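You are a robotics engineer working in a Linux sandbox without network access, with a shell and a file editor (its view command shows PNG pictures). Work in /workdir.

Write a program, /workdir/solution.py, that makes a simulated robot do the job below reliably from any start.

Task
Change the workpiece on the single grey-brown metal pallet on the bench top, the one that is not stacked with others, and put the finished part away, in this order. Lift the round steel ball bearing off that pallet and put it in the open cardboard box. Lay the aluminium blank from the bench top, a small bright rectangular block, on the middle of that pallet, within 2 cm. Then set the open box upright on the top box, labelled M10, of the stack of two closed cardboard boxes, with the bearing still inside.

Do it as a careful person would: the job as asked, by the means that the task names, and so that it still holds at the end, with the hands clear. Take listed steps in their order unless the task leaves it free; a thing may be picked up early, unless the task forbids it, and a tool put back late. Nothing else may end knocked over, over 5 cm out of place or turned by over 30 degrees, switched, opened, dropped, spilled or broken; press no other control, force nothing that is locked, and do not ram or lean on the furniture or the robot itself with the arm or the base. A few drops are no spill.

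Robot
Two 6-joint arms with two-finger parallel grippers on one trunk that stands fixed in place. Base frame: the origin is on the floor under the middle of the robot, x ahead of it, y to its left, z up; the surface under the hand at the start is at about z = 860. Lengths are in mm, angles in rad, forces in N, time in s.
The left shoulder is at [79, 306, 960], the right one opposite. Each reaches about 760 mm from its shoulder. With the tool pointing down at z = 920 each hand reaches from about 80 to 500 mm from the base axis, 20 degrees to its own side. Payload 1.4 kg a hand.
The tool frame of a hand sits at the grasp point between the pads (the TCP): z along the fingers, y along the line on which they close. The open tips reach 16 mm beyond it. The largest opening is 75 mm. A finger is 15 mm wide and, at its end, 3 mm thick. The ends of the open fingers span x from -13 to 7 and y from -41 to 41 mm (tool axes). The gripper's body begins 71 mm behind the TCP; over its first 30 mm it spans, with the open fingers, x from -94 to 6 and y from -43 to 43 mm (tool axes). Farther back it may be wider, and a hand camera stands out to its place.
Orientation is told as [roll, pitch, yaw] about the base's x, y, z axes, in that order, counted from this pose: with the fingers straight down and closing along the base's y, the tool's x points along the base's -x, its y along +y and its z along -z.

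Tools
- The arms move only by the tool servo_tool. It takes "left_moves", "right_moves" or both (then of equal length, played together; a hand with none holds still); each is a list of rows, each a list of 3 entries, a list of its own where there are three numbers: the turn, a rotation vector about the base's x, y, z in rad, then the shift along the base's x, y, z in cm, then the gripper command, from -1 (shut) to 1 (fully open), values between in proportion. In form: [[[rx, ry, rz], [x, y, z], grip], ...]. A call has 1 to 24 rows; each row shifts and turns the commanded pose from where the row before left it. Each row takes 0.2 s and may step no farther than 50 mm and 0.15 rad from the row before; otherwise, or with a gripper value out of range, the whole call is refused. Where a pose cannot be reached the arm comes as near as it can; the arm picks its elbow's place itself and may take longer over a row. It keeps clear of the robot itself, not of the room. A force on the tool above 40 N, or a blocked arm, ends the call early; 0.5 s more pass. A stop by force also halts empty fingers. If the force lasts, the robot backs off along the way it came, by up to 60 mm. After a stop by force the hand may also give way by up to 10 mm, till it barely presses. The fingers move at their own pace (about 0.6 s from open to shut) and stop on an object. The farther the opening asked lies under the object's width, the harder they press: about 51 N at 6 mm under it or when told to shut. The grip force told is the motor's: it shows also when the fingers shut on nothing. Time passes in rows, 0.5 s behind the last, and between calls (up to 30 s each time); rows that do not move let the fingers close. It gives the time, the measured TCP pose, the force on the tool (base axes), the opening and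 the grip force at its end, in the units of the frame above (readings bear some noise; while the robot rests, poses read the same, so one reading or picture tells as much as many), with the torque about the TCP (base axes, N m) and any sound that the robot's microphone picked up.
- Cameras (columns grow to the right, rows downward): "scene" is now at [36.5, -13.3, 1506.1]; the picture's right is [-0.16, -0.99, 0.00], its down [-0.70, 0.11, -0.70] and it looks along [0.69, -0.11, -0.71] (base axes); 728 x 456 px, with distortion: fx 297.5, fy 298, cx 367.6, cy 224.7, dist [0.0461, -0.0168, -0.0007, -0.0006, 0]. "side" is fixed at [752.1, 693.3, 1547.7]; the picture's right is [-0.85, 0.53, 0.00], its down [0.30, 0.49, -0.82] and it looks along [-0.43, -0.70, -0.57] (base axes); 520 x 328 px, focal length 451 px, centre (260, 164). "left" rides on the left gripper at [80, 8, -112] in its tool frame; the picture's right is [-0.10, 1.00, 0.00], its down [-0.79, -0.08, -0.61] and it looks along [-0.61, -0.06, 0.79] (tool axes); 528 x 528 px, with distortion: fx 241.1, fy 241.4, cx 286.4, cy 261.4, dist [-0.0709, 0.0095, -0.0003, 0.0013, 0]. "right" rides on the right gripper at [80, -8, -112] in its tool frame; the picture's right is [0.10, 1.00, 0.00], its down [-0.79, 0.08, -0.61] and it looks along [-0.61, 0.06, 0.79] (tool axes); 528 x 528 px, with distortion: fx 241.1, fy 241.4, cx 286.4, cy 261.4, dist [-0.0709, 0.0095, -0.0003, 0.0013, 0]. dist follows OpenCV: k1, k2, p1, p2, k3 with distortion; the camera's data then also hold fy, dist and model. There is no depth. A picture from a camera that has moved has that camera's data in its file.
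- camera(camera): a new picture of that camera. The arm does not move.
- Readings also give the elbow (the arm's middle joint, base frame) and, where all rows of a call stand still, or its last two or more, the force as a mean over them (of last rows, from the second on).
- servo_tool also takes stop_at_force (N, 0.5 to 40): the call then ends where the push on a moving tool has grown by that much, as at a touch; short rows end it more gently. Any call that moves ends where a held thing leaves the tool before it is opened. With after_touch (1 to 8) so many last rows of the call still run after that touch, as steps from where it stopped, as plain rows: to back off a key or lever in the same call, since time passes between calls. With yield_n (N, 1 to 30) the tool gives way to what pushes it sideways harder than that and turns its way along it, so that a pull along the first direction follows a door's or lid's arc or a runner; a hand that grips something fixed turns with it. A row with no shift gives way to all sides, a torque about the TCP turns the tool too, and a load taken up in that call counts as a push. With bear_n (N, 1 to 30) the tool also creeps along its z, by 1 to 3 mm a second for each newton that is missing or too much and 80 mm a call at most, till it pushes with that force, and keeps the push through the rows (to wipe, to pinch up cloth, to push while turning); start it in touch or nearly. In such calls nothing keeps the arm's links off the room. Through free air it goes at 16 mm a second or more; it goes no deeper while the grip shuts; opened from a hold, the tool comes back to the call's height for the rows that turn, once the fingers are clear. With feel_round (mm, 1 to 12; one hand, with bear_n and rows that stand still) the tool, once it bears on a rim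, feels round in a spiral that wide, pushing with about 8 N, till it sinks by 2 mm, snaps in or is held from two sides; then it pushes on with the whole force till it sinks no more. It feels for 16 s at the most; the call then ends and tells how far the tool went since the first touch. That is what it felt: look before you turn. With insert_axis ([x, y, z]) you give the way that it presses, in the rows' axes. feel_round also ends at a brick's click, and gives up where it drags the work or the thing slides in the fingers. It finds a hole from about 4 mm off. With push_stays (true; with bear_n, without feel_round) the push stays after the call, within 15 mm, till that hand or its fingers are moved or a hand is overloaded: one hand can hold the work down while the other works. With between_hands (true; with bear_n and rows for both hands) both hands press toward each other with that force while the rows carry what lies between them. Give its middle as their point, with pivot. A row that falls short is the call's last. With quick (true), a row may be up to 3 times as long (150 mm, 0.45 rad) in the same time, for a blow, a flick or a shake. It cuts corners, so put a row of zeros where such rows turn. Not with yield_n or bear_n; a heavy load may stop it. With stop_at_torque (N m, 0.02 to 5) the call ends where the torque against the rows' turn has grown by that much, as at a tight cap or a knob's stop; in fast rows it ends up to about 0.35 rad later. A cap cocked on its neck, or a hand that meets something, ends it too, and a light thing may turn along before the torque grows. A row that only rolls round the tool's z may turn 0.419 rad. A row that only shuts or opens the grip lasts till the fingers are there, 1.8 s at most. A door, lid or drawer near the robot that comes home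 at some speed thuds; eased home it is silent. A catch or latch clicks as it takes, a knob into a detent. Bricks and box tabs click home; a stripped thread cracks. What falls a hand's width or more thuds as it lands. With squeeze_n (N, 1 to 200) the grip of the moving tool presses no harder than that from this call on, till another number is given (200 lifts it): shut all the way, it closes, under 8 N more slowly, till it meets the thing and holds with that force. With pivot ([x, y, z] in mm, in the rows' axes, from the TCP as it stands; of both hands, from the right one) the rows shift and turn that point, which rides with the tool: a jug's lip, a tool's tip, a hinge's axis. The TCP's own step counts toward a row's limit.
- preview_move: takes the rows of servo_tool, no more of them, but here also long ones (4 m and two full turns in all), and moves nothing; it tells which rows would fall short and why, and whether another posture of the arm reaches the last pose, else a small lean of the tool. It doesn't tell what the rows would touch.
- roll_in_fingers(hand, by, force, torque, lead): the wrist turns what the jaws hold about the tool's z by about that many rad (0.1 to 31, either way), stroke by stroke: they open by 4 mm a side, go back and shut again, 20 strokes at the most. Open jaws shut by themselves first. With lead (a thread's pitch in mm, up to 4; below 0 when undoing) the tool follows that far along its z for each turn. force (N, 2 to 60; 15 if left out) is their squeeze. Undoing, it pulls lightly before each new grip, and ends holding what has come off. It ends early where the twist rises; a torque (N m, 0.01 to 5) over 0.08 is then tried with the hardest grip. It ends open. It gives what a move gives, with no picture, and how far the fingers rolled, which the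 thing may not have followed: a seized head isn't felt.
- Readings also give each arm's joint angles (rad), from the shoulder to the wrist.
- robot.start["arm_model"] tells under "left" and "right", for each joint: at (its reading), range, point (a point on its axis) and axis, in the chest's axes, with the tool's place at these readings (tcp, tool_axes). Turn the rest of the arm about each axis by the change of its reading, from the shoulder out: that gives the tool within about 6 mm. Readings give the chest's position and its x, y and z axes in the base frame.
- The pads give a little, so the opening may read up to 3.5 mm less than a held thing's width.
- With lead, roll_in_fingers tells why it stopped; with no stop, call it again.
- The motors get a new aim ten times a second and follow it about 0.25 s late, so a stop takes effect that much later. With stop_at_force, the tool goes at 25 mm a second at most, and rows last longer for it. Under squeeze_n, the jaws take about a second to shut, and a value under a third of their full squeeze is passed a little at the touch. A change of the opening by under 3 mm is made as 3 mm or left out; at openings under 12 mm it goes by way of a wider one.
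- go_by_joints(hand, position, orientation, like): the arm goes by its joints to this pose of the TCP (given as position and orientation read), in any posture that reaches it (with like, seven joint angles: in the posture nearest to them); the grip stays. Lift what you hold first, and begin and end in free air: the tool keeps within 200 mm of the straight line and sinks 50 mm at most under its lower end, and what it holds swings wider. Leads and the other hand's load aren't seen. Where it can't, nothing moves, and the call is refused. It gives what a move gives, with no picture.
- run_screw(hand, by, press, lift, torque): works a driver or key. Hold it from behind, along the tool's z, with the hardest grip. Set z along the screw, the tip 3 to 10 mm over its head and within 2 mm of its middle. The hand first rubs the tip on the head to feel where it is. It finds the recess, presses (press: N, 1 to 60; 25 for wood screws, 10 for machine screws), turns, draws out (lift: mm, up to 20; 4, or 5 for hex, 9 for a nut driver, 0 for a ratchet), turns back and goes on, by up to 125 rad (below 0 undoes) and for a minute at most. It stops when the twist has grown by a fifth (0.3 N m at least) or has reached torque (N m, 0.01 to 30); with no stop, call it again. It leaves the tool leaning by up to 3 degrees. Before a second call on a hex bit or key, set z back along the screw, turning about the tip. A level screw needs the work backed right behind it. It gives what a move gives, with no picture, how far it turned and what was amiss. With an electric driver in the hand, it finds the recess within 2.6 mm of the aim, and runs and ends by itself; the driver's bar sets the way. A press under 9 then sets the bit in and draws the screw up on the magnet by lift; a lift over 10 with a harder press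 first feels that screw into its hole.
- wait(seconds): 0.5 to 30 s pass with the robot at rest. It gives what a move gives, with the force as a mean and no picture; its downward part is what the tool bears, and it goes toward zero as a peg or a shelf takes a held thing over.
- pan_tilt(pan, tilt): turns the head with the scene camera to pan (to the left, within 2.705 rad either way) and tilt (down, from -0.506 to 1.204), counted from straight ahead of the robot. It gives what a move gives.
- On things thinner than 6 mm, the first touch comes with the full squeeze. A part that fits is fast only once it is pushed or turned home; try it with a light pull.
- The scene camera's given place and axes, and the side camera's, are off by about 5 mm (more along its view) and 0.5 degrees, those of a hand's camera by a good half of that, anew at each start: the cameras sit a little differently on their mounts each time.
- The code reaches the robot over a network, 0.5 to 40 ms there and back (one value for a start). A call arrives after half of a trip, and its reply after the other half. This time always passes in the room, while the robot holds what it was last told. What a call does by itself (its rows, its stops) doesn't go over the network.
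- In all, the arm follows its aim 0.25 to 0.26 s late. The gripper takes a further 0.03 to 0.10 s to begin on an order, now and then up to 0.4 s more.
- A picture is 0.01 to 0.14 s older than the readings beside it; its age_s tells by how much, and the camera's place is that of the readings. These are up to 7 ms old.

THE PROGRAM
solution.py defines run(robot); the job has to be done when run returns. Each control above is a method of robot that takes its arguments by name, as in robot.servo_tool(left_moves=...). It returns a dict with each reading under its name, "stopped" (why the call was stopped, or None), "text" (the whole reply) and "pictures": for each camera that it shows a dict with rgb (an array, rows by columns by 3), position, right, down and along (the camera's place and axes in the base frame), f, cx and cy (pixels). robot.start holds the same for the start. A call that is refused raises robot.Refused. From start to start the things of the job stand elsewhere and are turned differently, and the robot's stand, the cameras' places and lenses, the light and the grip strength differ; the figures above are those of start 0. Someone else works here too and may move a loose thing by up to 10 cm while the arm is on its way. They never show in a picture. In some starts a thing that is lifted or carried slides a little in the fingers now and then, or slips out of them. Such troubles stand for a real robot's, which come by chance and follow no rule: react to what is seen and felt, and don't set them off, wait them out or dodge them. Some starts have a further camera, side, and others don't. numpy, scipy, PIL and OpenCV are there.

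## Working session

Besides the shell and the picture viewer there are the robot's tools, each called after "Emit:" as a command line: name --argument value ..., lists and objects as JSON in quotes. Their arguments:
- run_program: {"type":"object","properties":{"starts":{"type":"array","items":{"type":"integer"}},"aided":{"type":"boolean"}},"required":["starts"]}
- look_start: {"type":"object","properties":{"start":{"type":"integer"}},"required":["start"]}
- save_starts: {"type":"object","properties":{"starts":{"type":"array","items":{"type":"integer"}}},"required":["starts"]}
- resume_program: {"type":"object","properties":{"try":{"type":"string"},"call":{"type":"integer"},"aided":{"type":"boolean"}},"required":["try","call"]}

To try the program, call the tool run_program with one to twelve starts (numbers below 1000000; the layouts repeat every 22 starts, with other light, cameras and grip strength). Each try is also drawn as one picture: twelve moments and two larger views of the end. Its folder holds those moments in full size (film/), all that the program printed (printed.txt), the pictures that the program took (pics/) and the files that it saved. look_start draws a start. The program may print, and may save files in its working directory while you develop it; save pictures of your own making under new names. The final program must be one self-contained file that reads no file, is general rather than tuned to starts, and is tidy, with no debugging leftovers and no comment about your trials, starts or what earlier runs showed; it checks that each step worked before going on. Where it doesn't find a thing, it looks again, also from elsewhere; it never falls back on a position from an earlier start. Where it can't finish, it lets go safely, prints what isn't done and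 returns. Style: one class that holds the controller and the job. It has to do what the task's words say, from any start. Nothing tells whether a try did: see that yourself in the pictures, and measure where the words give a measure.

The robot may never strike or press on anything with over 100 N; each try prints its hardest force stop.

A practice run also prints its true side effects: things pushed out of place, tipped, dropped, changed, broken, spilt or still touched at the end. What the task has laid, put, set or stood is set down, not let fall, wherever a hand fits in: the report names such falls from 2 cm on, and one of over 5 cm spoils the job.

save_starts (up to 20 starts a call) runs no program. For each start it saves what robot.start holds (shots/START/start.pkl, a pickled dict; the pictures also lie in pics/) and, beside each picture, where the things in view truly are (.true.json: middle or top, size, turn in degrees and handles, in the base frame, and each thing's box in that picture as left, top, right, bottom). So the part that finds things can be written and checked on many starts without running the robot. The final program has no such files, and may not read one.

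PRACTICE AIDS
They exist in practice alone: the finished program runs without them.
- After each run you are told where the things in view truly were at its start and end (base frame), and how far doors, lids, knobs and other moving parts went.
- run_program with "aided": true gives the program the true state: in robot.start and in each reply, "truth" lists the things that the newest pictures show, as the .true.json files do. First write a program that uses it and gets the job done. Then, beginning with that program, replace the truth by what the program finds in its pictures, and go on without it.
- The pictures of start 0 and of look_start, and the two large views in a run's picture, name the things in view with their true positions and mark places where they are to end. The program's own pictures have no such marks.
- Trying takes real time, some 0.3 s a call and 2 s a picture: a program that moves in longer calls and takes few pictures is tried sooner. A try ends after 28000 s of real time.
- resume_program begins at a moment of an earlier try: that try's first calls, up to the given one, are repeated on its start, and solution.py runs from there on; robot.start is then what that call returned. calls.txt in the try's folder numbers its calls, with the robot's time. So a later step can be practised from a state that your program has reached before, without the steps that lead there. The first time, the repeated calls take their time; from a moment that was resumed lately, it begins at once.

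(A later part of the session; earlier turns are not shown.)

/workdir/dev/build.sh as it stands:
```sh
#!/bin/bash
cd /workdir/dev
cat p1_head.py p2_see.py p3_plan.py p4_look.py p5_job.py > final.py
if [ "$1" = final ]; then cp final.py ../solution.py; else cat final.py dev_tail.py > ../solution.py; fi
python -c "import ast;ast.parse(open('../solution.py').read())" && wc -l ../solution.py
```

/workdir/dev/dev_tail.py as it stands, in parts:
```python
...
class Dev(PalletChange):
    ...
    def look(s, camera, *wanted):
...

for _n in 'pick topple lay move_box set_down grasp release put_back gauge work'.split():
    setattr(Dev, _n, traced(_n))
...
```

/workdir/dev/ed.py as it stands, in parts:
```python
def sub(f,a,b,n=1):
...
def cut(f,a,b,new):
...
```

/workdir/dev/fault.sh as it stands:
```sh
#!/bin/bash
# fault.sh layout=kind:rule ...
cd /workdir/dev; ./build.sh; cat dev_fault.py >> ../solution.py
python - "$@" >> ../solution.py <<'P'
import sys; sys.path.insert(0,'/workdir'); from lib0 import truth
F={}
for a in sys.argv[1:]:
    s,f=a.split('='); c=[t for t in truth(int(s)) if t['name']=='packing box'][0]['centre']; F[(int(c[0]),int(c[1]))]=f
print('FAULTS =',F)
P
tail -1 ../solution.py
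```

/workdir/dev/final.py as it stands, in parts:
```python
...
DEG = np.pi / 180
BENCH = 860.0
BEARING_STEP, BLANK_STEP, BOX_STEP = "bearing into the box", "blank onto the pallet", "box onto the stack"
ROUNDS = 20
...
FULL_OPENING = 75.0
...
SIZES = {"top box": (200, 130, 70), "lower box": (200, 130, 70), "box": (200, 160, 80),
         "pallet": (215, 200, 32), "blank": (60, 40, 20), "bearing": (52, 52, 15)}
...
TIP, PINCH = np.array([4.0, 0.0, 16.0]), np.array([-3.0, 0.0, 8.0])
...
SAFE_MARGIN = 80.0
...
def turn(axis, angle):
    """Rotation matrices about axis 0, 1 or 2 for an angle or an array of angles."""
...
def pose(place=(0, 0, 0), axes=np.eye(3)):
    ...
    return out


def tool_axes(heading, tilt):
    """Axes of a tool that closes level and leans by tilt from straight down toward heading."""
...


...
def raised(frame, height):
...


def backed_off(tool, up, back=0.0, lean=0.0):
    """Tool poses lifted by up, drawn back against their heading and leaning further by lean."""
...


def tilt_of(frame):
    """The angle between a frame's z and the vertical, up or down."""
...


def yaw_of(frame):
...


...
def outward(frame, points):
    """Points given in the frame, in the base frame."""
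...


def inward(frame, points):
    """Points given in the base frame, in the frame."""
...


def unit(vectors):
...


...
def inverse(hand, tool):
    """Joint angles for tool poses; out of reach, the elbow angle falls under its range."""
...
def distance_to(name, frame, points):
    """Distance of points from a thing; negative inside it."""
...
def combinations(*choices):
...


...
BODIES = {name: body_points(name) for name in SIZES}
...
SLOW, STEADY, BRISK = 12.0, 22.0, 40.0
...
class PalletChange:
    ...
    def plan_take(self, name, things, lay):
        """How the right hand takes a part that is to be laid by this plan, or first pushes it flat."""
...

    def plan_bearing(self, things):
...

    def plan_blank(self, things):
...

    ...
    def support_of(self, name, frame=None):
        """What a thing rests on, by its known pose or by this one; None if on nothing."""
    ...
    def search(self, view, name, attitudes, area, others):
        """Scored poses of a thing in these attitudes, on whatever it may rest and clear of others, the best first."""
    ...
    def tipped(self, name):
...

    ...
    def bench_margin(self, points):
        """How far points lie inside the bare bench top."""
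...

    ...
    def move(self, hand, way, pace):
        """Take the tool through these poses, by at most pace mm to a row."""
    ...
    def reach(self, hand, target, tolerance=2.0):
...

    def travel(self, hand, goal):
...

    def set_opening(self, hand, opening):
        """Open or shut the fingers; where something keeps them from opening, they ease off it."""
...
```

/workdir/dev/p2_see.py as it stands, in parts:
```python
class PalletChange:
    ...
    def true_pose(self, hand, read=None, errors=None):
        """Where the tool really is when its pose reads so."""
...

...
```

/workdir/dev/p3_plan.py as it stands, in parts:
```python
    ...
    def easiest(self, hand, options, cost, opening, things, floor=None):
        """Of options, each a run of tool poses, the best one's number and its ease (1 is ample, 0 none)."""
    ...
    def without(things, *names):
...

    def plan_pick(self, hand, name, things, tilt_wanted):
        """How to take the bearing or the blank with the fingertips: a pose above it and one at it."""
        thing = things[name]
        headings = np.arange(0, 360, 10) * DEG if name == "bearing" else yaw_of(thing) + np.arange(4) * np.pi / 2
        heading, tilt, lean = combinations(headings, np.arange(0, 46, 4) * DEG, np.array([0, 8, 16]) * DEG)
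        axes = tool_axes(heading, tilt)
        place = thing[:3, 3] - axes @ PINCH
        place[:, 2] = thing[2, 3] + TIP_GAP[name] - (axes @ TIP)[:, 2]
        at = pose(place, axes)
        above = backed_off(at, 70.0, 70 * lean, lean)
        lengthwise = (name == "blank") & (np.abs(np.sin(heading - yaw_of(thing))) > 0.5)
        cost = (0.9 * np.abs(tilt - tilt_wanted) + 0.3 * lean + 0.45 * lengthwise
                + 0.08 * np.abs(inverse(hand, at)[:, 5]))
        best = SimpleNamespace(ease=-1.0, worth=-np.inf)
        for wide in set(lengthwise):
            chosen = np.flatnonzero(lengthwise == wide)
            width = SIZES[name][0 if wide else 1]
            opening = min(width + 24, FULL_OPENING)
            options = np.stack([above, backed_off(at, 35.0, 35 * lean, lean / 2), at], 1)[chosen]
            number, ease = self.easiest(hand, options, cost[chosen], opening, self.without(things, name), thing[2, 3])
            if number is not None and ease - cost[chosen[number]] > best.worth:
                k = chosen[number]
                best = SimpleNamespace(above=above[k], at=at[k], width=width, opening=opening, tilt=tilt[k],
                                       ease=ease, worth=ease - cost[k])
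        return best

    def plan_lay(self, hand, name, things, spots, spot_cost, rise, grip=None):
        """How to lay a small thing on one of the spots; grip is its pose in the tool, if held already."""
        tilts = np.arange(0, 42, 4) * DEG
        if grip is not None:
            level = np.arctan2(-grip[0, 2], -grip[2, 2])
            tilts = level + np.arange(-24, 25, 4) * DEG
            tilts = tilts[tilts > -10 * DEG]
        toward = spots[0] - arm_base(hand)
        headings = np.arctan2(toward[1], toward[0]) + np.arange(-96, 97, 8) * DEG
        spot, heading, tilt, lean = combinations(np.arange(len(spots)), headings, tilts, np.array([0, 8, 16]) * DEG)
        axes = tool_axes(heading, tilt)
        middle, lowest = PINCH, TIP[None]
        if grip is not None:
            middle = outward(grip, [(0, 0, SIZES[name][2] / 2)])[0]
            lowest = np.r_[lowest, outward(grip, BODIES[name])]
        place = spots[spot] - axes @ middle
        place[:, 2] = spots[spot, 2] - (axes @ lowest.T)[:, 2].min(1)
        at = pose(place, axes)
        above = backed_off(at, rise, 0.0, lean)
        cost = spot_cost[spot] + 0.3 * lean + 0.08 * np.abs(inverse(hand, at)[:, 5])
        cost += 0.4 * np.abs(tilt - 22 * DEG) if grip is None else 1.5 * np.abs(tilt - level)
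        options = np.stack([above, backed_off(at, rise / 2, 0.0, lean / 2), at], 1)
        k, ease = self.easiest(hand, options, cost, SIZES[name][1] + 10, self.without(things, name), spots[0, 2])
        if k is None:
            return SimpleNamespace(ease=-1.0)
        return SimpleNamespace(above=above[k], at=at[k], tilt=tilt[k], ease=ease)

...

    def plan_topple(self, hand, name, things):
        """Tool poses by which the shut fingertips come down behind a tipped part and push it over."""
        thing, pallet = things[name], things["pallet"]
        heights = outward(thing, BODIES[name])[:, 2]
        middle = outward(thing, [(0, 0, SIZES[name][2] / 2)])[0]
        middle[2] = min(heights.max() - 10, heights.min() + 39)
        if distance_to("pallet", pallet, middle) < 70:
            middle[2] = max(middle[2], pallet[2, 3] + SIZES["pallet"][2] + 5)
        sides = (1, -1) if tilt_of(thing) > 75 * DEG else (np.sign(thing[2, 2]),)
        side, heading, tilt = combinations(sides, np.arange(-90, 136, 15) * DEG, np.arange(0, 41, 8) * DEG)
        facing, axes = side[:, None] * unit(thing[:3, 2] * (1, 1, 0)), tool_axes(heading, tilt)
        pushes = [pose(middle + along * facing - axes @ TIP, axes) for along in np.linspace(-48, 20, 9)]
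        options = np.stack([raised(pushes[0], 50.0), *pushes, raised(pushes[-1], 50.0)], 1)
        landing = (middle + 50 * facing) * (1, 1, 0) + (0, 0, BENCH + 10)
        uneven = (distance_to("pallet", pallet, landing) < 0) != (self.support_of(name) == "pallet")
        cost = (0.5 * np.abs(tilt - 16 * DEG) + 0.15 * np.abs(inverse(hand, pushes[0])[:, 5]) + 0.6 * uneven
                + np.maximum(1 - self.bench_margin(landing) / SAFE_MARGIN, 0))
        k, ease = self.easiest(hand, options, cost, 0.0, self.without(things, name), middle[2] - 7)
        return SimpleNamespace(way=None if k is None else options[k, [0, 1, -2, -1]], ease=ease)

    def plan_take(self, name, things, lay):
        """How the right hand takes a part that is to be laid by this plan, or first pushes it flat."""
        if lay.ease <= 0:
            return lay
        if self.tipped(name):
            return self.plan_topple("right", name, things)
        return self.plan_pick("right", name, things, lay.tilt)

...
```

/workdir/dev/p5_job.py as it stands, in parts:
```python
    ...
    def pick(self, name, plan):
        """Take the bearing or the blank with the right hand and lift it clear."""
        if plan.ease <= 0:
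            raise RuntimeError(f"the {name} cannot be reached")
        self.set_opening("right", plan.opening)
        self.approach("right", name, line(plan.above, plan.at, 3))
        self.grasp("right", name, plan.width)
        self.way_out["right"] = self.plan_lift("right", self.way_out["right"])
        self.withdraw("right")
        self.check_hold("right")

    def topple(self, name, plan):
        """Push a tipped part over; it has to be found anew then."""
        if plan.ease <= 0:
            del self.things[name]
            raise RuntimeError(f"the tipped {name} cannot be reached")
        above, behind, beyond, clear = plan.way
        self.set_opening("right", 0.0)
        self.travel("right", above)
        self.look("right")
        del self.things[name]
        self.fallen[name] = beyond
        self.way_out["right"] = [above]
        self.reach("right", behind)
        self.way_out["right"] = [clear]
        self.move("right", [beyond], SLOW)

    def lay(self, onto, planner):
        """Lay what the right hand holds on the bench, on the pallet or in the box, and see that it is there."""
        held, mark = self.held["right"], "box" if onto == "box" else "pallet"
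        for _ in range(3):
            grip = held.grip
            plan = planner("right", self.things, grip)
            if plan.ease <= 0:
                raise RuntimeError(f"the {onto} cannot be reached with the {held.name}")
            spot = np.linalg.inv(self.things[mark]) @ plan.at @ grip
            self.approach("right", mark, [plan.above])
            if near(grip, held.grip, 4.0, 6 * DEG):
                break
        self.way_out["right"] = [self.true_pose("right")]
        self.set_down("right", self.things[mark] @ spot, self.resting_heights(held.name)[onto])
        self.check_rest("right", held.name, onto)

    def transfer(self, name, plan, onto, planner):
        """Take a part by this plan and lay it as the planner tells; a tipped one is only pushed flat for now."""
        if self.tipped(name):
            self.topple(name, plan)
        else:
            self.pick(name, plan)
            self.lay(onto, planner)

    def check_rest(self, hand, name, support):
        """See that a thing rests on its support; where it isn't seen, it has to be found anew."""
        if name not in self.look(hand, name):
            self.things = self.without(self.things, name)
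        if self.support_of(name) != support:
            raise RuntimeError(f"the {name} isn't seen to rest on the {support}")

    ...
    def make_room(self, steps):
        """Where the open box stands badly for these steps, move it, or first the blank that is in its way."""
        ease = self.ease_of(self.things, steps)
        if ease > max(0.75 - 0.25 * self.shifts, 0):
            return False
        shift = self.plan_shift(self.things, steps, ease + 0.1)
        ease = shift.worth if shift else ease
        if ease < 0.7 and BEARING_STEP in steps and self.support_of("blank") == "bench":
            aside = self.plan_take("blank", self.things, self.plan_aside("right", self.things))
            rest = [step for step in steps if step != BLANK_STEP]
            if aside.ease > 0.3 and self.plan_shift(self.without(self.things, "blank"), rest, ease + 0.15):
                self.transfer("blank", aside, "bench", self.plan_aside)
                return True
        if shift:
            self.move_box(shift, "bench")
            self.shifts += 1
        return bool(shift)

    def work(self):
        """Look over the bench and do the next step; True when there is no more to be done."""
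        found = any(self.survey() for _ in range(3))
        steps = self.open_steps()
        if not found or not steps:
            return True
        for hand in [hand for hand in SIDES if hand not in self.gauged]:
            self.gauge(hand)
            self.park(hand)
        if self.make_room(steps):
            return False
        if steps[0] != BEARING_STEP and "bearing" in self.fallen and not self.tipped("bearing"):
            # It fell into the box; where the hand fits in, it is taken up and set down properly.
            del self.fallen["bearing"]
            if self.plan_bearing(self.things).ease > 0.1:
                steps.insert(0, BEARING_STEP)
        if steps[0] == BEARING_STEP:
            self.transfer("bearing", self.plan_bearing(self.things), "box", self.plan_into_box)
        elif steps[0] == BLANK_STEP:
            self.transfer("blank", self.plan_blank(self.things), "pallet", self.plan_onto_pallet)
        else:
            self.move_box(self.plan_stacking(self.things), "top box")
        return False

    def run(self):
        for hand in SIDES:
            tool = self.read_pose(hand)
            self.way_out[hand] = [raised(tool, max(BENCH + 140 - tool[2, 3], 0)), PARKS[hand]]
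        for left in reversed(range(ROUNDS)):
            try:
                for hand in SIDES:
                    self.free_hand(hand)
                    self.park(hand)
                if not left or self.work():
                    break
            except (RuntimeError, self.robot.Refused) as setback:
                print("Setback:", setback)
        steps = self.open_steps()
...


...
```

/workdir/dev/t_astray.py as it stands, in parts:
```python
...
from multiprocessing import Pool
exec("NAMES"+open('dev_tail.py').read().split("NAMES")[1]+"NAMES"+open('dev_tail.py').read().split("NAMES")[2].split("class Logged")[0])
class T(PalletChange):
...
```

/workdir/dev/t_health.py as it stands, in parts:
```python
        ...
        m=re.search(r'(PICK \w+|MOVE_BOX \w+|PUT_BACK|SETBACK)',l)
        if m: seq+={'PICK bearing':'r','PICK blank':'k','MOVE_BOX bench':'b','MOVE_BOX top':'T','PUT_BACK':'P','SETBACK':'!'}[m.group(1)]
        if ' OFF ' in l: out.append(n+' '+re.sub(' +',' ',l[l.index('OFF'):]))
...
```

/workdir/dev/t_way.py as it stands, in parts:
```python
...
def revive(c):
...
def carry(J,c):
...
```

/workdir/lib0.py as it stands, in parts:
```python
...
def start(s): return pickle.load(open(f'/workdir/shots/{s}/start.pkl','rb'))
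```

View /workdir/v/a.png

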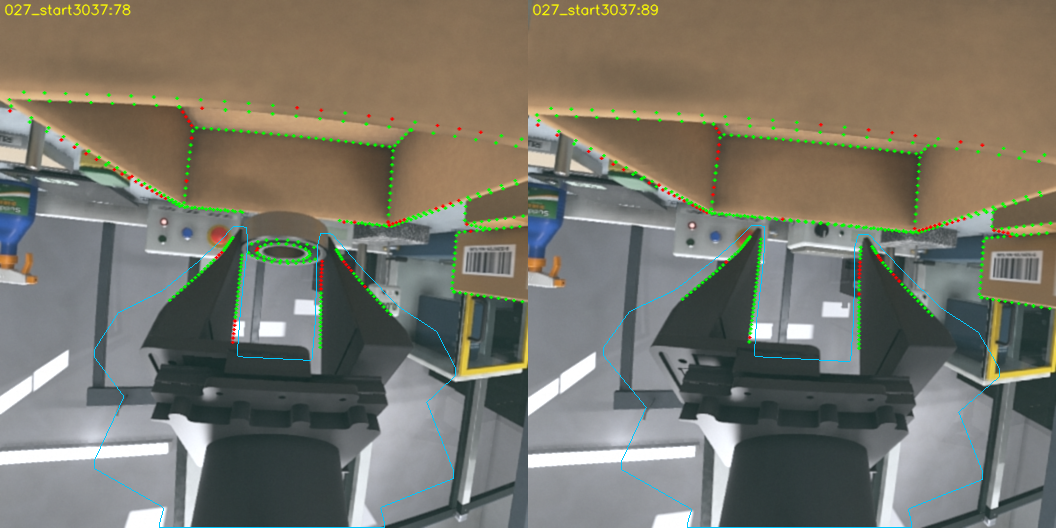

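```bash
cd /workdir/dev; cat t_slip.py | head -30; grep -l "left the tool\|fingers are empty" ../runs/*/printed.txt | wc -l; ls ../runs | wc -l; for f in $(grep -l "left the tool\|fingers are empty" ../runs/*/printed.txt); do d=$(dirname $f); echo $(basename $d) $(grep -o "stopped in row [0-9]* ([a-z]* hand): the held\|fingers are empty" $f | sed 's/stopped in row //; s/ hand): the held//' | tr '\n' ' ') $( [ -f $d/notes.txt ] && echo N); done
```

```text
import sys,glob,pickle
sys.argv=sys.argv[:1]
exec(open('/workdir/dev/rp.py').read().split("if __name__")[0])
NAMES = {'packing box': 'box', 'pallet': 'pallet', 'ball bearing': 'bearing', 'aluminium blank': 'blank'}
for d in sorted(glob.glob('/workdir/runs/0*')):
    try: D=pickle.load(open(d+'/log.pkl','rb'))
    except Exception: continue
    if not isinstance(D,dict) or 'snaps' not in D: continue
    for i,(name,k,rep) in enumerate(D['log']):
        if rep.get('stopped') and 'left the tool' in rep['stopped']:
            call=i+1
            bef=[s for s in D['snaps'] if s['call']<call][-1]; aft=[s for s in D['snaps'] if s['call']>call]
            held=bef['after']['held']['right']; nm=held.name if held else (bef['wanted'] or ['?'])[0]
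            def tr(s):
                return [t for t in s['rep'].get('truth') or [] if NAMES.get(t['name'])==nm]
            a=tr(bef); b=next((tr(s) for s in aft if tr(s)),None)
            ori=rep['right_orientation']; R=Rotation.from_euler('xyz',ori).as_matrix()@FINGERS_DOWN
            ahead=np.cross(R[:,1],(0,0,1))
            p=np.array(rep['right_position'])
            if a and b:
                dv=np.array(b[0]['centre'])-a[0]['centre']
                print(d[-14:],call,nm,'lifted' if not held else 'carried','from',np.round(a[0]['centre']),'tcp',p.round(),'moved',dv.round(),'along %.0f side %.0f'%(dv@ahead,dv@R[:,1]),'tilt %.0f'%b[0].get('tilt',0),'tooltilt %.0f'%(np.arccos(-R[2,2])/DEG))
            else: print(d[-14:],call,nm,'lost',a and np.round(a[0]['centre']),p.round())
40
171
007_start0 6 (right N
008_start1 6 (right 22 (right N
008_start13 6 (right N
009_start8 6 (right 6 (right 5 (right N
011_start153 6 (right N
011_start167 9 (right N
012_start17 6 (right N
012_start2 7 (right N
012_start5 1 (right 4 (right 5 (right 2 (right N
013_start22 2 (right N
013_start23 5 (right N
014_start23 1 (right N
014_start24 6 (right 6 (right N
014_start25 6 (right 6 (right 1 (right 6 (right N
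014_start26 6 (right 6 (right N
014_start29 7 (right 7 (right N
015_start47 2 (right N
015_start51 8 (right 11 (right N
015_start56 6 (right 5 (right N
015_start61 6 (right N
016_start24 8 (right N
016_start25 7 (right 2 (right N
016_start29 6 (right N
016_start45 8 (right 8 (right N
016_start49 7 (right 7 (right N
016_start56 6 (right N
018_start1023 2 (right N
018_start1032 9 (right N
019_start2006 5 (right 5 (right
019_start2012 6 (right 6 (right 15 (right 6 (right
020_start2012 6 (right N
021_start2012 6 (right 6 (right
023_start1023 6 (right N
023_start2006 1 (right 6 (right 6 (right N
023_start8 6 (right N
024_start3030 6 (right 13 (right
024_start3033 14 (right 12 (right
025_start3033 14 (right
027_start3041 7 (right N
027_start3046 2 (right N
```

```bash
cd /workdir/dev; cat > t_phase.py <<'E'
import glob,re,collections
C=collections.Counter()
for f in sorted(glob.glob('/workdir/runs/*/notes.txt')):
    ph=None; what=None; n=0
    L=open(f).read().split('\n')
    for i,l in enumerate(L):
        m=re.search(r'GRASP \w+ (\w+)',l)
        if m: what=m.group(1); ph='lift'; n=0; C[what,'grasps']+=1
        if ' LAY ' in l: ph='carry'; n=0
        if 'SET_DOWN' in l: ph='lower'; n=0
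        if ' servo ' in l: n+=1
        if ' servo ' in l and 'left the tool' in l:
            C[what,ph]+=1
            if ph!='lift' or what=='box': print(f.split('/')[-2],what,ph,n,re.sub(' +',' ',l)[:175])
print(C)
E
python t_phase.py
```

```text
008_start1 blank carry 1 104 151.3 servo r 22 ask [ 143.8 -279. -5.7] got [ 44.6 -63. 36.5] at [416.7 -14.4 988.3] tilt 25 F [-0.2 -0.3 0.7] w 0.0 stopped in row 6 (right hand): the held thing left th
008_start1 blank carry 1 127 186.9 servo r 22 ask [ 154.1 -260.7 7.5] got [ 148.9 -256.3 25.7] at [ 509.4 -227. 968.6] tilt 25 F [2.9 1. 2.3] w 0.0 stopped in row 22 (right hand): the held thing left 
008_start13 bearing carry 1  65 105.3 servo r 22 ask [ 10.8 226.3 0.6] got [ 7.3 53.4 17.8] at [ 555.5 -225.7 998.8] tilt 32 F [-1.4 -0.2 -0.1] w 0.0 stopped in row 6 (right hand): the held thing left th
011_start167 bearing carry 1  86 141.8 servo r 22 ask [ 0.6 307.1 2.4] got [ 8.2 113.4 28.7] at [ 553.3 -221.6 1005.2] tilt 39 F [-0.5 -0.3 -0.4] w 0.0 stopped in row 9 (right hand): the held thing left t
012_start5 bearing carry 1  28 70.9 servo r 10 ask [ 40.6 129.1 23.4] got [2.4 2.1 4.6] at [ 471.7 -321.6 983.6] tilt 32 F [ 0.6 -0.7 0. ] w 0.0 stopped in row 1 (right hand): the held thing left the to
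012_start5 bearing carry 1  49 98.5 servo r 22 ask [ 87.2 296.7 2.9] got [23.4 42.6 22.3] at [ 492.2 -282.2 1001.2] tilt 35 F [ 0.2 -0.9 1.1] w 0.0 stopped in row 4 (right hand): the held thing left the
012_start5 bearing carry 1  78 142.7 servo r 22 ask [131.7 357.8 2.6] got [41.8 60.9 25. ] at [ 466.6 -323.8 1004.3] tilt 36 F [ 0.3 -0.3 0.5] w 0.0 stopped in row 5 (right hand): the held thing left th
014_start23 blank carry 1 105 173.1 servo r 33 ask [ 131.1 -288.2 -3.5] got [ 2.7 -0.1 2.2] at [390.2 64.7 952.6] tilt 36 F [ 0.1 -0.1 0.1] w 0.0 stopped in row 1 (right hand): the held thing left the 
014_start25 blank lower 2 177 445.0 servo r 2 ask [ -3.8 2.6 -11.9] got [-0.9 -0.3 -1.8] at [ 414.6 -439.5 906.8] tilt 31 F [ 0. -0.6 -0.5] w 0.0 stopped in row 1 (right hand): the held thing left the 
016_start49 bearing carry 1  30 75.8 servo r 22 ask [ 86.4 295.8 2.8] got [36.7 85.9 31. ] at [ 504.9 -238.7 1009.5] tilt 37 F [-0.5 0.5 -0.2] w 0.0 stopped in row 7 (right hand): the held thing left the
016_start49 blank carry 3 158 265.8 servo r 22 ask [-1.5 3.7 4.7] got [-2.8 5.8 1.4] at [ 470.5 -320.1 948.3] tilt 7 F [-2.1 -0.2 0.2] w 0.0 stopped in row 7 (right hand): the held thing left the tool;
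018_start1023 blank lower 1 157 246.9 servo r 2 ask [ 1.6 2.4 -16.5] got [ 7.2 2.8 -7.5] at [ 521.4 -221.2 938. ] tilt 23 F [-0.4 0.1 0.3] w 0.0 stopped in row 2 (right hand): the held thing left the too
018_start1032 bearing carry 1  76 130.9 servo r 22 ask [-38. 272.9 1.7] got [ 6.8 89.6 2.7] at [ 567.2 -233.8 983.4] tilt 30 F [2.8 1.1 0. ] w 0.0 stopped in row 9 (right hand): the held thing left the too
Counter({('box', 'grasps'): 255, ('bearing', 'grasps'): 183, ('blank', 'grasps'): 171, ('bearing', 'lift'): 19, ('blank', 'lift'): 14, ('bearing', 'carry'): 7, ('blank', 'carry'): 4, ('blank', 'lower'): 2})
```

```bash
cd /workdir/dev; cat ed.py; mkdir -p bak6 && cp p?_*.py bak6/; python - <<'E'
from ed import *
s=open('p3_plan.py').read()
a=s.index('    def plan_topple'); b=s.index('    def plan_take')
new='''    def plan_stroke(self, hand, name, things, start, end):
        """Tool poses by which the shut fingertips come down at start, sweep a part along to end and go up again."""
        heading, tilt, side = combinations(*(np.arange(*span) * DEG for span in
                                             ((-90, 136, 15), (0, 41, 8), (-24, 25, 12))))
        axes = tool_axes(heading, tilt) @ turn(0, side)
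        sweep = [pose(spot - axes @ TIP, axes) for spot in np.linspace(start, end, 9)]
        rise = 85.0 if self.support_of(name) == "box" else 50.0
        options = np.stack([raised(sweep[0], rise), *sweep, raised(sweep[-1], rise)], 1)
        cost = 0.5 * np.abs(tilt - 16 * DEG) + 0.5 * np.abs(side) + 0.15 * np.abs(inverse(hand, sweep[0])[:, 5])
        k, ease = self.easiest(hand, options, cost, 0.0, self.without(things, name), start[2] - 7)
        return SimpleNamespace(stroke=None if k is None else options[k, [0, 1, -2, -1]], ease=ease)

    def plan_topple(self, hand, name, things):
        """A stroke that pushes a tipped part over, if possible onto even ground well inside the bench."""
        thing, pallet = things[name], things["pallet"]
        heights = outward(thing, BODIES[name])[:, 2]
        middle = outward(thing, [(0, 0, SIZES[name][2] / 2)])[0]
        middle[2] = min(heights.max() - 10, heights.min() + 39)
        if distance_to("pallet", pallet, middle) < 70:
            middle[2] = max(middle[2], pallet[2, 3] + SIZES["pallet"][2] + 5)
        best, best_worth = SimpleNamespace(ease=-1.0), -np.inf
        for side in (1, -1) if tilt_of(thing) > 75 * DEG else (np.sign(thing[2, 2]),):
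            facing = side * unit(thing[:3, 2] * (1, 1, 0))
            plan = self.plan_stroke(hand, name, things, middle - 48 * facing, middle + 20 * facing)
            landing = (middle + 50 * facing) * (1, 1, 0) + (0, 0, BENCH + 10)
            uneven = (distance_to("pallet", pallet, landing) < 0) != (self.support_of(name) == "pallet")
            worth = plan.ease - 0.6 * uneven - max(1 - self.bench_margin(landing) / SAFE_MARGIN, 0)
            if plan.ease > 0 and worth > best_worth:
                best, best_worth = plan, worth
        return best

    def plan_drag(self, hand, name, things, tilt_wanted):
        """A stroke that slides a hemmed-in part to where it can be picked; the bearing is drawn by its bore."""
        thing, others = things[name], self.without(things, name)
        middle = thing[:3, 3] + (0, 0, 7)
        behind, short = (0, 0) if name == "bearing" else (50, 25)
        best = SimpleNamespace(ease=-1.0)
        for length, angle in zip(*combinations((35.0, 60.0, 90.0, 125.0), np.arange(0, 360, 10) * DEG)):
            way = turn(2, angle)[:, 0]
            slid = pose(np.outer(np.linspace(0, length, 8), way)) @ thing
            body = outward(raised(slid, 6.0), BODIES[name])
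            rooms = np.min([distance_to(other, frame, body).min(1) for other, frame in others.items()], 0)
            if (rooms.min() < min(rooms[0], 4) - 3 or self.bench_margin(slid[-1, :3, 3]) < 45
                    or self.support_of(name, slid[-1]) != self.support_of(name)):
                continue
            there = self.plan_pick(hand, name, {**things, name: slid[-1]}, tilt_wanted).ease
            if there > best.ease:
                plan = self.plan_stroke(hand, name, things, middle - behind * way, middle + (length - short) * way)
                plan.ease = min(plan.ease, there)
                best = plan if plan.ease > best.ease else best
            if best.ease > 0.7:
                break
        return best

'''
open('p3_plan.py','w').write(s[:a]+new+s[b:])
E
./build.sh; cat > t_drag.py <<'E'
from t_way import *
import collections
def rest(J,name,F):
    """crude landing: straight down, pushed off edges"""
    p=F[:3,3].copy(); yaw=yaw_of(F)+(np.random.uniform(-.6,.6) if name=='blank' else 0)
    def edge(o): return (np.abs(inward(J.things[o],p[None])[0][:2])-np.array(SIZES[o][:2])/2).max()
    if edge('pallet')<-3 and distance_to('pallet',J.things['pallet'],np.r_[p[:2],870])<0: z=892;where='pallet'
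    elif edge('box')<-2: z=J.things['box'][2,3]+4;where='box'
    else: z=860;where='bench'
    f=pose(np.r_[p[:2],z],turn(2,yaw))
    def room(f): 
        b=outward(raised(f,6.),BODIES[name]); return min(distance_to(o,fr,b).min() for o,fr in J.things.items() if o!=name)
    want=np.random.uniform(0,5)
    for r in range(0,70,3):
        for a in np.random.permutation(16)*np.pi/8:
            g=pose([r*np.cos(a),r*np.sin(a),0])@f
            if room(g)>want and J.support_of(name,g)==where: return g,where
    return None,'lodged'
np.random.seed(int(sys.argv[2]))
T=collections.Counter()
for c in C:
    if c['onto']!=sys.argv[1]: continue
    J=revive(c); way,plan=carry(J,c); h=J.held['right']; name=h.name; F=way@h.grip; J.held['right']=None; row=[]
    for k in (4,8,11,14,17,20):
        f,where=rest(J,name,F[k])
        if f is None: row.append('lodged'); T['lodged']+=1; continue
        J.things[name]=f; e=J.plan_pick('right',name,J.things,25*DEG).ease
        s='%s %.1f'%(where[:3],e); kind='pick'
        if e<0.15:
            e2=J.plan_pick('right',name,J.without(J.things,'box'),25*DEG).ease if where!='box' else -1
            t=time.time(); d=J.plan_drag('right',name,J.things,25*DEG); t=time.time()-t
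            s+='/nb%.1f/D%.1f(%.0fs)'%(e2,d.ease,t); kind='drag' if d.ease>0 else 'shift' if e2>0.15 else 'none'
            if d.ease>0 and e2>0.15: kind='drag or shift'
        T[where,kind]+=1; row.append(s)
    print(c['layout'],' | '.join(row),flush=True)
print(T)
E
(timeout 550 python t_drag.py box 0 > d1.txt 2>&1 &) ; timeout 550 python t_drag.py pallet 0 > d2.txt 2>&1; sleep 20; cat d1.txt d2.txt
```

```text
def sub(f,a,b,n=1):
    s=open(f).read(); assert s.count(a)==n,(f,a,s.count(a)); open(f,'w').write(s.replace(a,b))
def cut(f,a,b,new):
    s=open(f).read(); i=s.index(a); j=s.index(b,i) if b else len(s); open(f,'w').write(s[:i]+new+s[j:])
1844 ../solution.py
0 pal 1.0 | pal 1.0 | ben 0.7 | ben 1.0 | ben 0.6 | box 0.0/nb-1.0/D0.4(10s)
1 pal 1.0 | pal 1.0 | lodged | box 0.1/nb-1.0/D-1.0(11s) | box -1.0/nb-1.0/D-1.0(13s) | box 0.3
2 pal 1.0 | pal 1.0 | ben -1.0/nb0.2/D-1.0(1s) | box -1.0/nb-1.0/D-1.0(10s) | box -1.0/nb-1.0/D-1.0(10s) | box 0.1/nb-1.0/D0.5(12s)
3 pal 1.0 | pal 1.0 | lodged | box -1.0/nb-1.0/D-1.0(14s) | box -1.0/nb-1.0/D0.2(13s) | box 0.1/nb-1.0/D0.8(4s)
4 pal 1.0 | pal 1.0 | lodged | box -1.0/nb-1.0/D-1.0(10s) | box -1.0/nb-1.0/D-1.0(10s) | box 0.1/nb-1.0/D0.3(12s)
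5 pal 1.0 | pal 1.0 | ben 0.3 | ben 0.8 | box -1.0/nb-1.0/D-1.0(11s) | box -1.0/nb-1.0/D0.3(13s)
6 pal 1.0 | pal 1.0 | ben 0.2 | ben 0.0/nb1.0/D0.8(1s) | box -1.0/nb-1.0/D-1.0(13s) | box 0.0/nb-1.0/D0.1(12s)
0 ben 1.0 | ben 1.0 | ben 0.9 | pal 1.0 | pal 1.0 | pal 1.0
1 ben 1.0 | ben 0.3 | ben -1.0/nb0.5/D-1.0(8s) | ben -1.0/nb0.7/D-1.0(10s) | pal 0.9 | pal 1.0
2 ben 0.2 | ben -1.0/nb0.5/D-1.0(5s) | pal 1.0 | pal 0.9 | pal 1.0 | pal 1.0
3 ben 0.5 | ben -1.0/nb0.5/D-1.0(16s) | ben -1.0/nb0.9/D-1.0(24s) | pal 1.0 | pal 1.0 | pal 1.0
4 ben -1.0/nb1.0/D0.2(7s) | ben -1.0/nb1.0/D0.3(10s) | pal 1.0 | pal 0.8 | pal 1.0 | pal 1.0
5 ben 0.0/nb0.0/D0.8(0s) | ben 1.0 | pal 1.0 | pal 1.0 | pal 1.0 | pal 1.0
6 ben 0.4 | ben 0.2 | pal 1.0 | pal 1.0 | pal 1.0 | pal 1.0
7 ben 0.1/nb0.5/D0.5(12s) | ben 0.1/nb0.6/D0.3(12s) | pal 1.0 | pal 1.0 | pal 1.0 | pal 1.0
8 ben 0.3 | ben 0.5 | pal 1.0 | pal 1.0 | pal 1.0 | pal 1.0
9 ben 0.4 | pal 1.0 | pal 1.0 | pal 1.0 | pal 1.0 | pal 1.0
10 ben 0.2 | pal 1.0 | pal 1.0 | pal 1.0 | pal 1.0 | pal 1.0
11 ben 0.2 | ben 0.4 | pal 1.0 | pal 1.0 | pal 1.0 | pal 1.0
11 pal 1.0 | pal 1.0 | pal 1.0 | pal 1.0 | pal 1.0 | pal 1.0
12 ben 0.8 | pal 1.0 | pal 1.0 | pal 1.0 | pal 1.0 | pal 1.0
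13 ben 0.6 | ben -1.0/nb1.0/D-1.0(2s) | ben -1.0/nb0.2/D0.5(5s) | pal 1.0 | pal 0.9 | pal 1.0
14 ben -1.0/nb-1.0/D0.7(13s) | ben 0.0/nb0.0/D0.8(0s) | pal 1.0 | pal 1.0 | pal 1.0 | pal 1.0
15 ben 0.4 | pal 1.0 | pal 1.0 | pal 1.0 | pal 1.0 | pal 1.0
16 ben 1.0 | ben 0.1/nb1.0/D0.2(2s) | ben -1.0/nb0.9/D-1.0(7s) | pal 1.0 | pal 1.0 | pal 1.0
17 ben 0.3 | box -1.0/nb-1.0/D-1.0(0s) | box -1.0/nb-1.0/D-1.0(0s) | pal 1.0 | pal 0.5 | pal 1.0
18 ben -1.0/nb1.0/D0.0(11s) | pal 1.0 | pal 1.0 | pal 1.0 | pal 1.0 | pal 1.0
19 ben 1.0 | ben 0.6 | ben 1.0 | pal 1.0 | pal 1.0 | pal 1.0
20 ben 1.0 | ben 0.6 | pal 1.0 | pal 1.0 | pal 1.0 | pal 1.0
21 ben 0.9 | ben 0.5 | pal 1.0 | pal 1.0 | pal 1.0 | pal 1.0
Counter({('pallet', 'pick'): 91, ('bench', 'pick'): 28, ('bench', 'shift'): 7, ('bench', 'drag or shift'): 7, ('bench', 'drag'): 3, ('box', 'none'): 2})
```

```bash
cd /workdir/runs; ls 024_start3033 | head -20; cat 024_start3033/printed.txt; grep -n "left the\|stopped" 024_start3033/calls.txt | head; wc -l 024_start3033/calls.txt; sed -n 95,175p 024_start3033/calls.txt | cut -c1-150; ls -d 025* 026*; cat 026*/printed.txt; cat /workdir/dev/d1.txt | tail -16
```

```text
calls.txt
film
film.png
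pics
printed.txt
solution.py
Setback: the box isn't where it was
Setback: the right hand was stopped: stopped in row 14 (right hand): the held thing left the tool; the commanded pose is now the measured one
Setback: the right hand was stopped: stopped in row 12 (right hand): the held thing left the tool; the commanded pose is now the measured one
The job is done.
208 024_start3033/calls.txt
95 172.6 s camera
96 174.0 s servo_tool
97 174.8 s servo_tool
98 174.8 s camera
99 176.1 s servo_tool
100 176.2 s camera
101 177.8 s servo_tool
102 180.0 s servo_tool
103 181.0 s servo_tool
104 181.0 s camera
105 185.5 s servo_tool
106 187.0 s wait
107 188.2 s servo_tool
108 189.8 s servo_tool
109 194.7 s servo_tool
110 195.8 s pan_tilt
111 195.8 s camera
112 200.1 s servo_tool
113 205.2 s servo_tool
114 205.2 s camera
115 207.1 s servo_tool
116 207.9 s servo_tool
117 208.6 s servo_tool
118 208.7 s camera
119 210.0 s servo_tool
120 210.8 s servo_tool
121 210.8 s camera
122 212.2 s servo_tool
123 212.9 s servo_tool
124 213.0 s camera
125 214.6 s servo_tool
126 217.2 s servo_tool
127 218.2 s servo_tool
128 218.2 s camera
129 222.9 s servo_tool
130 224.4 s wait
131 225.6 s servo_tool
132 227.2 s servo_tool
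133 232.2 s servo_tool
134 233.2 s pan_tilt
135 233.3 s camera
136 242.0 s servo_tool
137 247.0 s servo_tool
138 247.7 s servo_tool
139 247.8 s camera
140 249.9 s servo_tool
141 250.7 s servo_tool
142 250.7 s camera
143 252.3 s servo_tool
144 253.0 s servo_tool
145 253.1 s camera
146 254.7 s servo_tool
147 257.2 s servo_tool
148 258.2 s servo_tool
149 258.3 s camera
150 264.6 s servo_tool
151 266.9 s servo_tool
152 267.9 s servo_tool
153 267.9 s camera
154 269.4 s servo_tool
155 270.2 s servo_tool
156 270.9 s servo_tool
157 271.7 s servo_tool
158 271.8 s camera
159 273.0 s servo_tool
160 273.8 s servo_tool
161 273.8 s camera
162 275.2 s servo_tool
163 276.0 s servo_tool
164 276.7 s servo_tool
165 277.5 s servo_tool
166 278.2 s servo_tool
167 279.0 s servo_tool
168 279.8 s servo_tool
169 280.5 s servo_tool
170 281.5 s servo_tool
171 282.6 s servo_tool
172 282.7 s camera
173 288.3 s servo_tool
174 289.3 s pan_tilt
175 289.4 s camera
025_start3033
026_start3033
{'right_position': [485.1, -165.7, 992.7], 'right_orientation': [0.054, -0.636, -0.061], 'right_ft_force': [4.8, 2.5, 2.7], 'right_wrist_torque': [-0.05, 0.03, -0.07], 'right_gripper_width': 0.0, 'right_grip_force': 38.5, 'right_elbow': [143.9, -270.0, 1215.1]} None
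[]
[('packing box', [503.0, -99.0, 900.0], 0), ('aluminium blank', [382.0, 33.0, 870.0], 0)]
0 pal 1.0 | pal 1.0 | ben 0.7 | ben 1.0 | ben 0.6 | box 0.0/nb-1.0/D0.4(10s)
1 pal 1.0 | pal 1.0 | lodged | box 0.1/nb-1.0/D-1.0(11s) | box -1.0/nb-1.0/D-1.0(13s) | box 0.3
2 pal 1.0 | pal 1.0 | ben -1.0/nb0.2/D-1.0(1s) | box -1.0/nb-1.0/D-1.0(10s) | box -1.0/nb-1.0/D-1.0(10s) | box 0.1/nb-1.0/D0.5(12s)
3 pal 1.0 | pal 1.0 | lodged | box -1.0/nb-1.0/D-1.0(14s) | box -1.0/nb-1.0/D0.2(13s) | box 0.1/nb-1.0/D0.8(4s)
4 pal 1.0 | pal 1.0 | lodged | box -1.0/nb-1.0/D-1.0(10s) | box -1.0/nb-1.0/D-1.0(10s) | box 0.1/nb-1.0/D0.3(12s)
5 pal 1.0 | pal 1.0 | ben 0.3 | ben 0.8 | box -1.0/nb-1.0/D-1.0(11s) | box -1.0/nb-1.0/D0.3(13s)
6 pal 1.0 | pal 1.0 | ben 0.2 | ben 0.0/nb1.0/D0.8(1s) | box -1.0/nb-1.0/D-1.0(13s) | box 0.0/nb-1.0/D0.1(12s)
7 pal 1.0 | pal 1.0 | ben -1.0/nb0.7/D0.3(5s) | ben -1.0/nb1.0/D0.2(3s) | box -1.0/nb-1.0/D-1.0(14s) | box 0.2
```

```bash
cd /workdir/dev; pkill -f t_drag.py; python - <<'E'
from ed import *
cut('p3_plan.py','        for wide in set(lengthwise):','    def plan_lay','''        for spare, most in ((24, 1.0), (12, 0.4)):
            for wide in set(lengthwise) if best.ease < 0.2 else ():
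                chosen = np.flatnonzero(lengthwise == wide)
                width = SIZES[name][0 if wide else 1]
                opening = min(width + spare, FULL_OPENING)
                number, ease = self.easiest(hand, options[chosen], cost[chosen], opening, others, thing[2, 3])
                if number is not None and ease - cost[chosen[number]] > best.worth:
                    k = chosen[number]
                    best = SimpleNamespace(above=above[k], at=at[k], width=width, opening=opening, tilt=tilt[k],
                                           ease=min(ease, most), worth=ease - cost[k])
        return best

''')
sub('p3_plan.py','''        best = SimpleNamespace(ease=-1.0, worth=-np.inf)
        for spare''','''        options = np.stack([above, backed_off(at, 35.0, 35 * lean, lean / 2), at], 1)
        best = SimpleNamespace(ease=-1.0, worth=-np.inf)
        for spare''')
sub('p3_plan.py','''        thing = things[name]
        headings''','''        thing, others = things[name], self.without(things, name)
        headings''')
cut('p3_plan.py','    def plan_stroke','    def plan_topple','''    def plan_stroke(self, name, things, start, end):
        """Tool poses by which shut fingertips come down at start, sweep a part along to end and go up again."""
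        heading, tilt, side = combinations(np.arange(-135, 136, 15) * DEG, np.arange(0, 41, 8) * DEG,
                                           np.arange(-24, 25, 12) * DEG)
        axes = tool_axes(heading, tilt) @ turn(0, side)
        sweep = [pose(spot - axes @ TIP, axes) for spot in np.linspace(start, end, 9)]
        rise = 85.0 if self.support_of(name) == "box" else 50.0
        options = np.stack([raised(sweep[0], rise), *sweep, raised(sweep[-1], rise)], 1)
        best = SimpleNamespace(ease=-1.0)
        for hand in ("right", "left"):
            cost = 0.5 * np.abs(tilt - 16 * DEG) + 0.5 * np.abs(side) + 0.15 * np.abs(inverse(hand, sweep[0])[:, 5])
            k, ease = self.easiest(hand, options, cost, 0.0, self.without(things, name), start[2] - 7)
            if ease > best.ease + 0.2:
                best = SimpleNamespace(hand=hand, stroke=options[k, [0, 1, -2, -1]], ease=ease)
        return best

''')
sub('p3_plan.py','self.plan_stroke(hand, name','self.plan_stroke(name',2)
sub('p3_plan.py','def plan_topple(self, hand, name','def plan_topple(self, name')
sub('p3_plan.py','self.plan_topple("right", name','self.plan_topple(name')
sub('p3_plan.py','def plan_drag(self, hand, name','def plan_drag(self, name')
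sub('p3_plan.py','there = self.plan_pick(hand, name','there = self.plan_pick("right", name')
sub('p3_plan.py','            if best.ease > 0.7:\n                break\n        return best\n\n    def plan_take','            if best.ease > 0.35:\n                break\n        return best\n\n    def plan_take')
sub('t_drag.py',"J.plan_drag('right',","J.plan_drag(")
sub('t_drag.py',"s+='/nb%.1f/D%.1f(%.0fs)'%(e2,d.ease,t)","s+='/nb%.1f/D%.1f%s(%.0fs)'%(e2,d.ease,getattr(d,'hand','-')[0],t)")
sub('t_drag.py',"    if c['onto']!=sys.argv[1]: continue","    if c['onto']!=sys.argv[1] or c['layout']%2!=int(sys.argv[2]): continue")
sub('t_drag.py',"(4,8,11,14,17,20)","(11,14,17,20)")
E
./build.sh; export OMP_NUM_THREADS=1 OPENBLAS_NUM_THREADS=1; (timeout 560 python t_drag.py box 0 > d1.txt 2>&1 &) ; timeout 560 python t_drag.py box 1 > d2.txt 2>&1; sleep 5; cat d1.txt d2.txt
```

```text
1849 ../solution.py
0 ben 0.7 | ben 1.0 | ben 0.6 | box 0.0/nb-1.0/D0.4r(4s)
2 ben -1.0/nb0.2/D-1.0-(2s) | box -1.0/nb-1.0/D0.4l(9s) | box -1.0/nb-1.0/D0.5l(9s) | box 0.3
4 lodged | box -1.0/nb-1.0/D-1.0-(15s) | box -1.0/nb-1.0/D-1.0-(18s) | box 0.4
6 ben 0.2 | ben 0.3 | box -1.0/nb-1.0/D0.2l(17s) | box 0.2
8 ben -1.0/nb0.6/D0.4r(6s) | ben -1.0/nb0.9/D0.4r(2s) | box -1.0/nb-1.0/D-1.0-(9s) | box 0.2
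10 ben -1.0/nb0.6/D0.0r(4s) | ben -1.0/nb0.9/D-1.0-(2s) | box -1.0/nb-1.0/D0.6l(8s) | box 0.3
12 ben 0.0/nb0.5/D0.4r(4s) | ben -1.0/nb0.9/D0.5r(5s) | box -1.0/nb-1.0/D0.1l(22s) | box 0.1/nb-1.0/D0.5l(3s)
14 ben -1.0/nb0.1/D0.3r(5s) | ben 0.1/nb0.4/D0.5r(2s) | box -1.0/nb-1.0/D0.4r(6s) | box 0.4
16 lodged | box 0.2 | box -1.0/nb-1.0/D0.1r(16s) | box 0.3
18 ben -1.0/nb0.7/D0.4r(1s) | box -1.0/nb-1.0/D0.3r(20s) | box -1.0/nb-1.0/D0.4r(18s) | box 0.3
20 pal 1.0 | lodged | box -1.0/nb-1.0/D0.3r(26s) | box 0.3
20 box -1.0/nb-1.0/D0.4r(8s) | box -1.0/nb-1.0/D0.4r(3s) | box 0.1/nb-1.0/D0.5r(3s) | box 0.9
Counter({('box', 'drag'): 15, ('box', 'pick'): 11, ('bench', 'drag or shift'): 7, ('bench', 'pick'): 5, 'lodged': 3, ('box', 'none'): 3, ('bench', 'shift'): 2, ('bench', 'drag'): 1, ('pallet', 'pick'): 1})
1 lodged | box 0.1/nb-1.0/D0.0l(20s) | box -1.0/nb-1.0/D0.1l(22s) | box 0.3
3 lodged | box 0.0/nb-1.0/D0.0r(47s) | box -1.0/nb-1.0/D0.2r(20s) | box 0.4
5 ben 0.5 | ben 0.8 | box -1.0/nb-1.0/D-1.0-(16s) | box 0.1/nb-1.0/D0.3r(19s)
7 ben -1.0/nb0.6/D0.2r(5s) | ben -1.0/nb1.0/D0.5r(9s) | box -1.0/nb-1.0/D0.4l(7s) | box 0.2
9 ben -1.0/nb0.5/D0.5r(11s) | ben -1.0/nb0.9/D0.6r(3s) | box -1.0/nb-1.0/D0.4r(7s) | box 0.5
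11 lodged | box 0.2 | box -1.0/nb-1.0/D0.4l(5s) | box 0.3
13 lodged | box -1.0/nb-1.0/D0.0r(13s) | box -1.0/nb-1.0/D0.0r(14s) | box 0.4
15 ben -1.0/nb0.2/D0.5r(1s) | ben -1.0/nb1.0/D0.4r(4s) | box 0.2 | box 0.2
17 lodged | box 0.0/nb-1.0/D0.5l(13s) | box 0.1/nb-1.0/D0.4l(4s) | box 0.5
19 ben 0.2 | ben 0.6 | box -1.0/nb-1.0/D0.3r(23s) | box 0.3
21 ben 0.3 | ben 0.4 | box -1.0/nb-1.0/D0.4l(5s) | box 0.4
Counter({('box', 'drag'): 14, ('box', 'pick'): 12, ('bench', 'pick'): 6, ('bench', 'drag or shift'): 6, 'lodged': 5, ('box', 'none'): 1})
```

```bash
cd /workdir/dev; python - <<'E'
from ed import *
sub('p5_job.py','''        if plan.ease <= 0:
            raise RuntimeError(f"the {name} cannot be reached")
        self.set_opening("right", plan.opening)''','''        self.set_opening("right", plan.opening)''')
cut('p5_job.py','    def topple(','    def lay(','''    def push(self, name, plan):
        """Sweep a part along with shut fingertips; it has to be found anew then."""
        hand, before = plan.hand, self.things[name][:3, 3].copy()
        above, start, end, clear = plan.stroke
        self.set_opening(hand, 0.0)
        self.travel(hand, above)
        self.way_out[hand] = [above]
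        for height in (22.0, 0.0):
            self.look(hand)
            self.reach(hand, pose(self.things[name][:3, 3] - before) @ raised(start, height))
        del self.things[name]
        self.fallen[name] = end
        self.way_out[hand] = [clear]
        self.move(hand, [end], SLOW)
        self.way_out[hand] = [raised(self.true_pose(hand), 20.0), clear]

''')
cut('p5_job.py','    def transfer(','    def check_rest(','''    def transfer(self, name, onto, planner):
        """Take a part and lay it as the planner tells; one that is tipped or hemmed in is only pushed for now."""
        lay = planner("right", self.things)
        plan = self.plan_take(name, self.things, lay)
        if lay.ease > 0 and plan.ease < 0.15 and not self.tipped(name):
            plan = max(plan, self.plan_drag(name, self.things, lay.tilt), key=lambda option: option.ease)
        if plan.ease <= 0:
            del self.things[name]
            raise RuntimeError(f"the {name} cannot be taken to the {onto}")
        if hasattr(plan, "stroke"):
            self.push(name, plan)
        else:
            self.pick(name, plan)
            self.lay(onto, planner)

''')
sub('p5_job.py','self.transfer("blank", aside, "bench", self.plan_aside)','self.transfer("blank", "bench", self.plan_aside)')
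sub('p5_job.py','self.transfer("bearing", self.plan_bearing(self.things), "box"','self.transfer("bearing", "box"')
sub('p5_job.py','self.transfer("blank", self.plan_blank(self.things), "pallet"','self.transfer("blank", "pallet"')
sub('p5_job.py','''            if self.plan_bearing(self.things).ease > 0.1:
                steps.insert(0, BEARING_STEP)
''','''            if rounds_left > 6:
                steps.insert(0, BEARING_STEP)
''')
sub('p5_job.py','def work(self):','def work(self, rounds_left):')
sub('p5_job.py','''        for left in reversed(range(ROUNDS)):''','''        for rounds_left in reversed(range(ROUNDS)):''')
sub('p5_job.py','if not left or self.work():','if not rounds_left or self.work(rounds_left):')
sub('dev_tail.py',"'pick topple lay","'pick push lay")
sub('t_health.py',"(PICK \\w+|","(PUSH|PICK \\w+|")
sub('t_health.py',"{'PICK bearing'","{'PUSH':'>','PICK bearing'")
E
grep -n "def in_plain_view" -A12 p2_see.py; ./fault.sh 14=drop:bedge24 8=drop:bedge22 7=drop:bedge26 2=drop:brim-25 9=drop:brim-24 21=drop:brim-28 5=drop:kedge24 18=drop:brim-26
```

```text
198:    def in_plain_view(self, view, name, least=PLAIN_VIEW):
199-        """Whether a picture has to show long stretches of a thing's edges, if it is where it is thought to be."""
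200-        eye = self.camera_pose(view)
201-        samples, _ = self.visible_edges(view, eye, self.things, [name])
202-        pieces = self.project(view, eye, samples[:, 0] + samples[:, 1]) - self.project(view, eye, samples[:, 0])
203-        return len(samples) > 10 and np.linalg.norm(pieces, axis=1).sum() > least
204-
205-    def match_edges(self, view, eye, samples, reach):
206-        """Search across each edge sample, up to reach pixels, for the edge in the picture."""
207-        points = samples[:, 0]
208-        pixels = self.project(view, eye, points)
209-        piece = (self.project(view, eye, points + 0.01 * samples[:, 1]) - pixels) * 100
210-        along = unit(piece)
1854 ../solution.py
FAULTS = {(677, -8): 'drop:bedge24', (614, 98): 'drop:bedge22', (576, -6): 'drop:bedge26', (590, 64): 'drop:brim-25', (617, -11): 'drop:brim-24', (550, 59): 'drop:brim-28', (561, -24): 'drop:kedge24', (584, 21): 'drop:brim-26'}
```

```bash
cd /workdir/dev; python - <<'E'
from ed import *
sub('p5_job.py','''        self.way_out[hand] = [raised(self.true_pose(hand), 20.0), clear]
''','')
E
./fault.sh 14=drop:bedge24 8=drop:bedge22 7=drop:bedge26 2=drop:brim-25 9=drop:brim-24 21=drop:brim-28 5=drop:kedge24 18=drop:brim-26
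```

```text
1853 ../solution.py
FAULTS = {(677, -8): 'drop:bedge24', (614, 98): 'drop:bedge22', (576, -6): 'drop:bedge26', (590, 64): 'drop:brim-25', (617, -11): 'drop:brim-24', (550, 59): 'drop:brim-28', (561, -24): 'drop:kedge24', (584, 21): 'drop:brim-26'}
```

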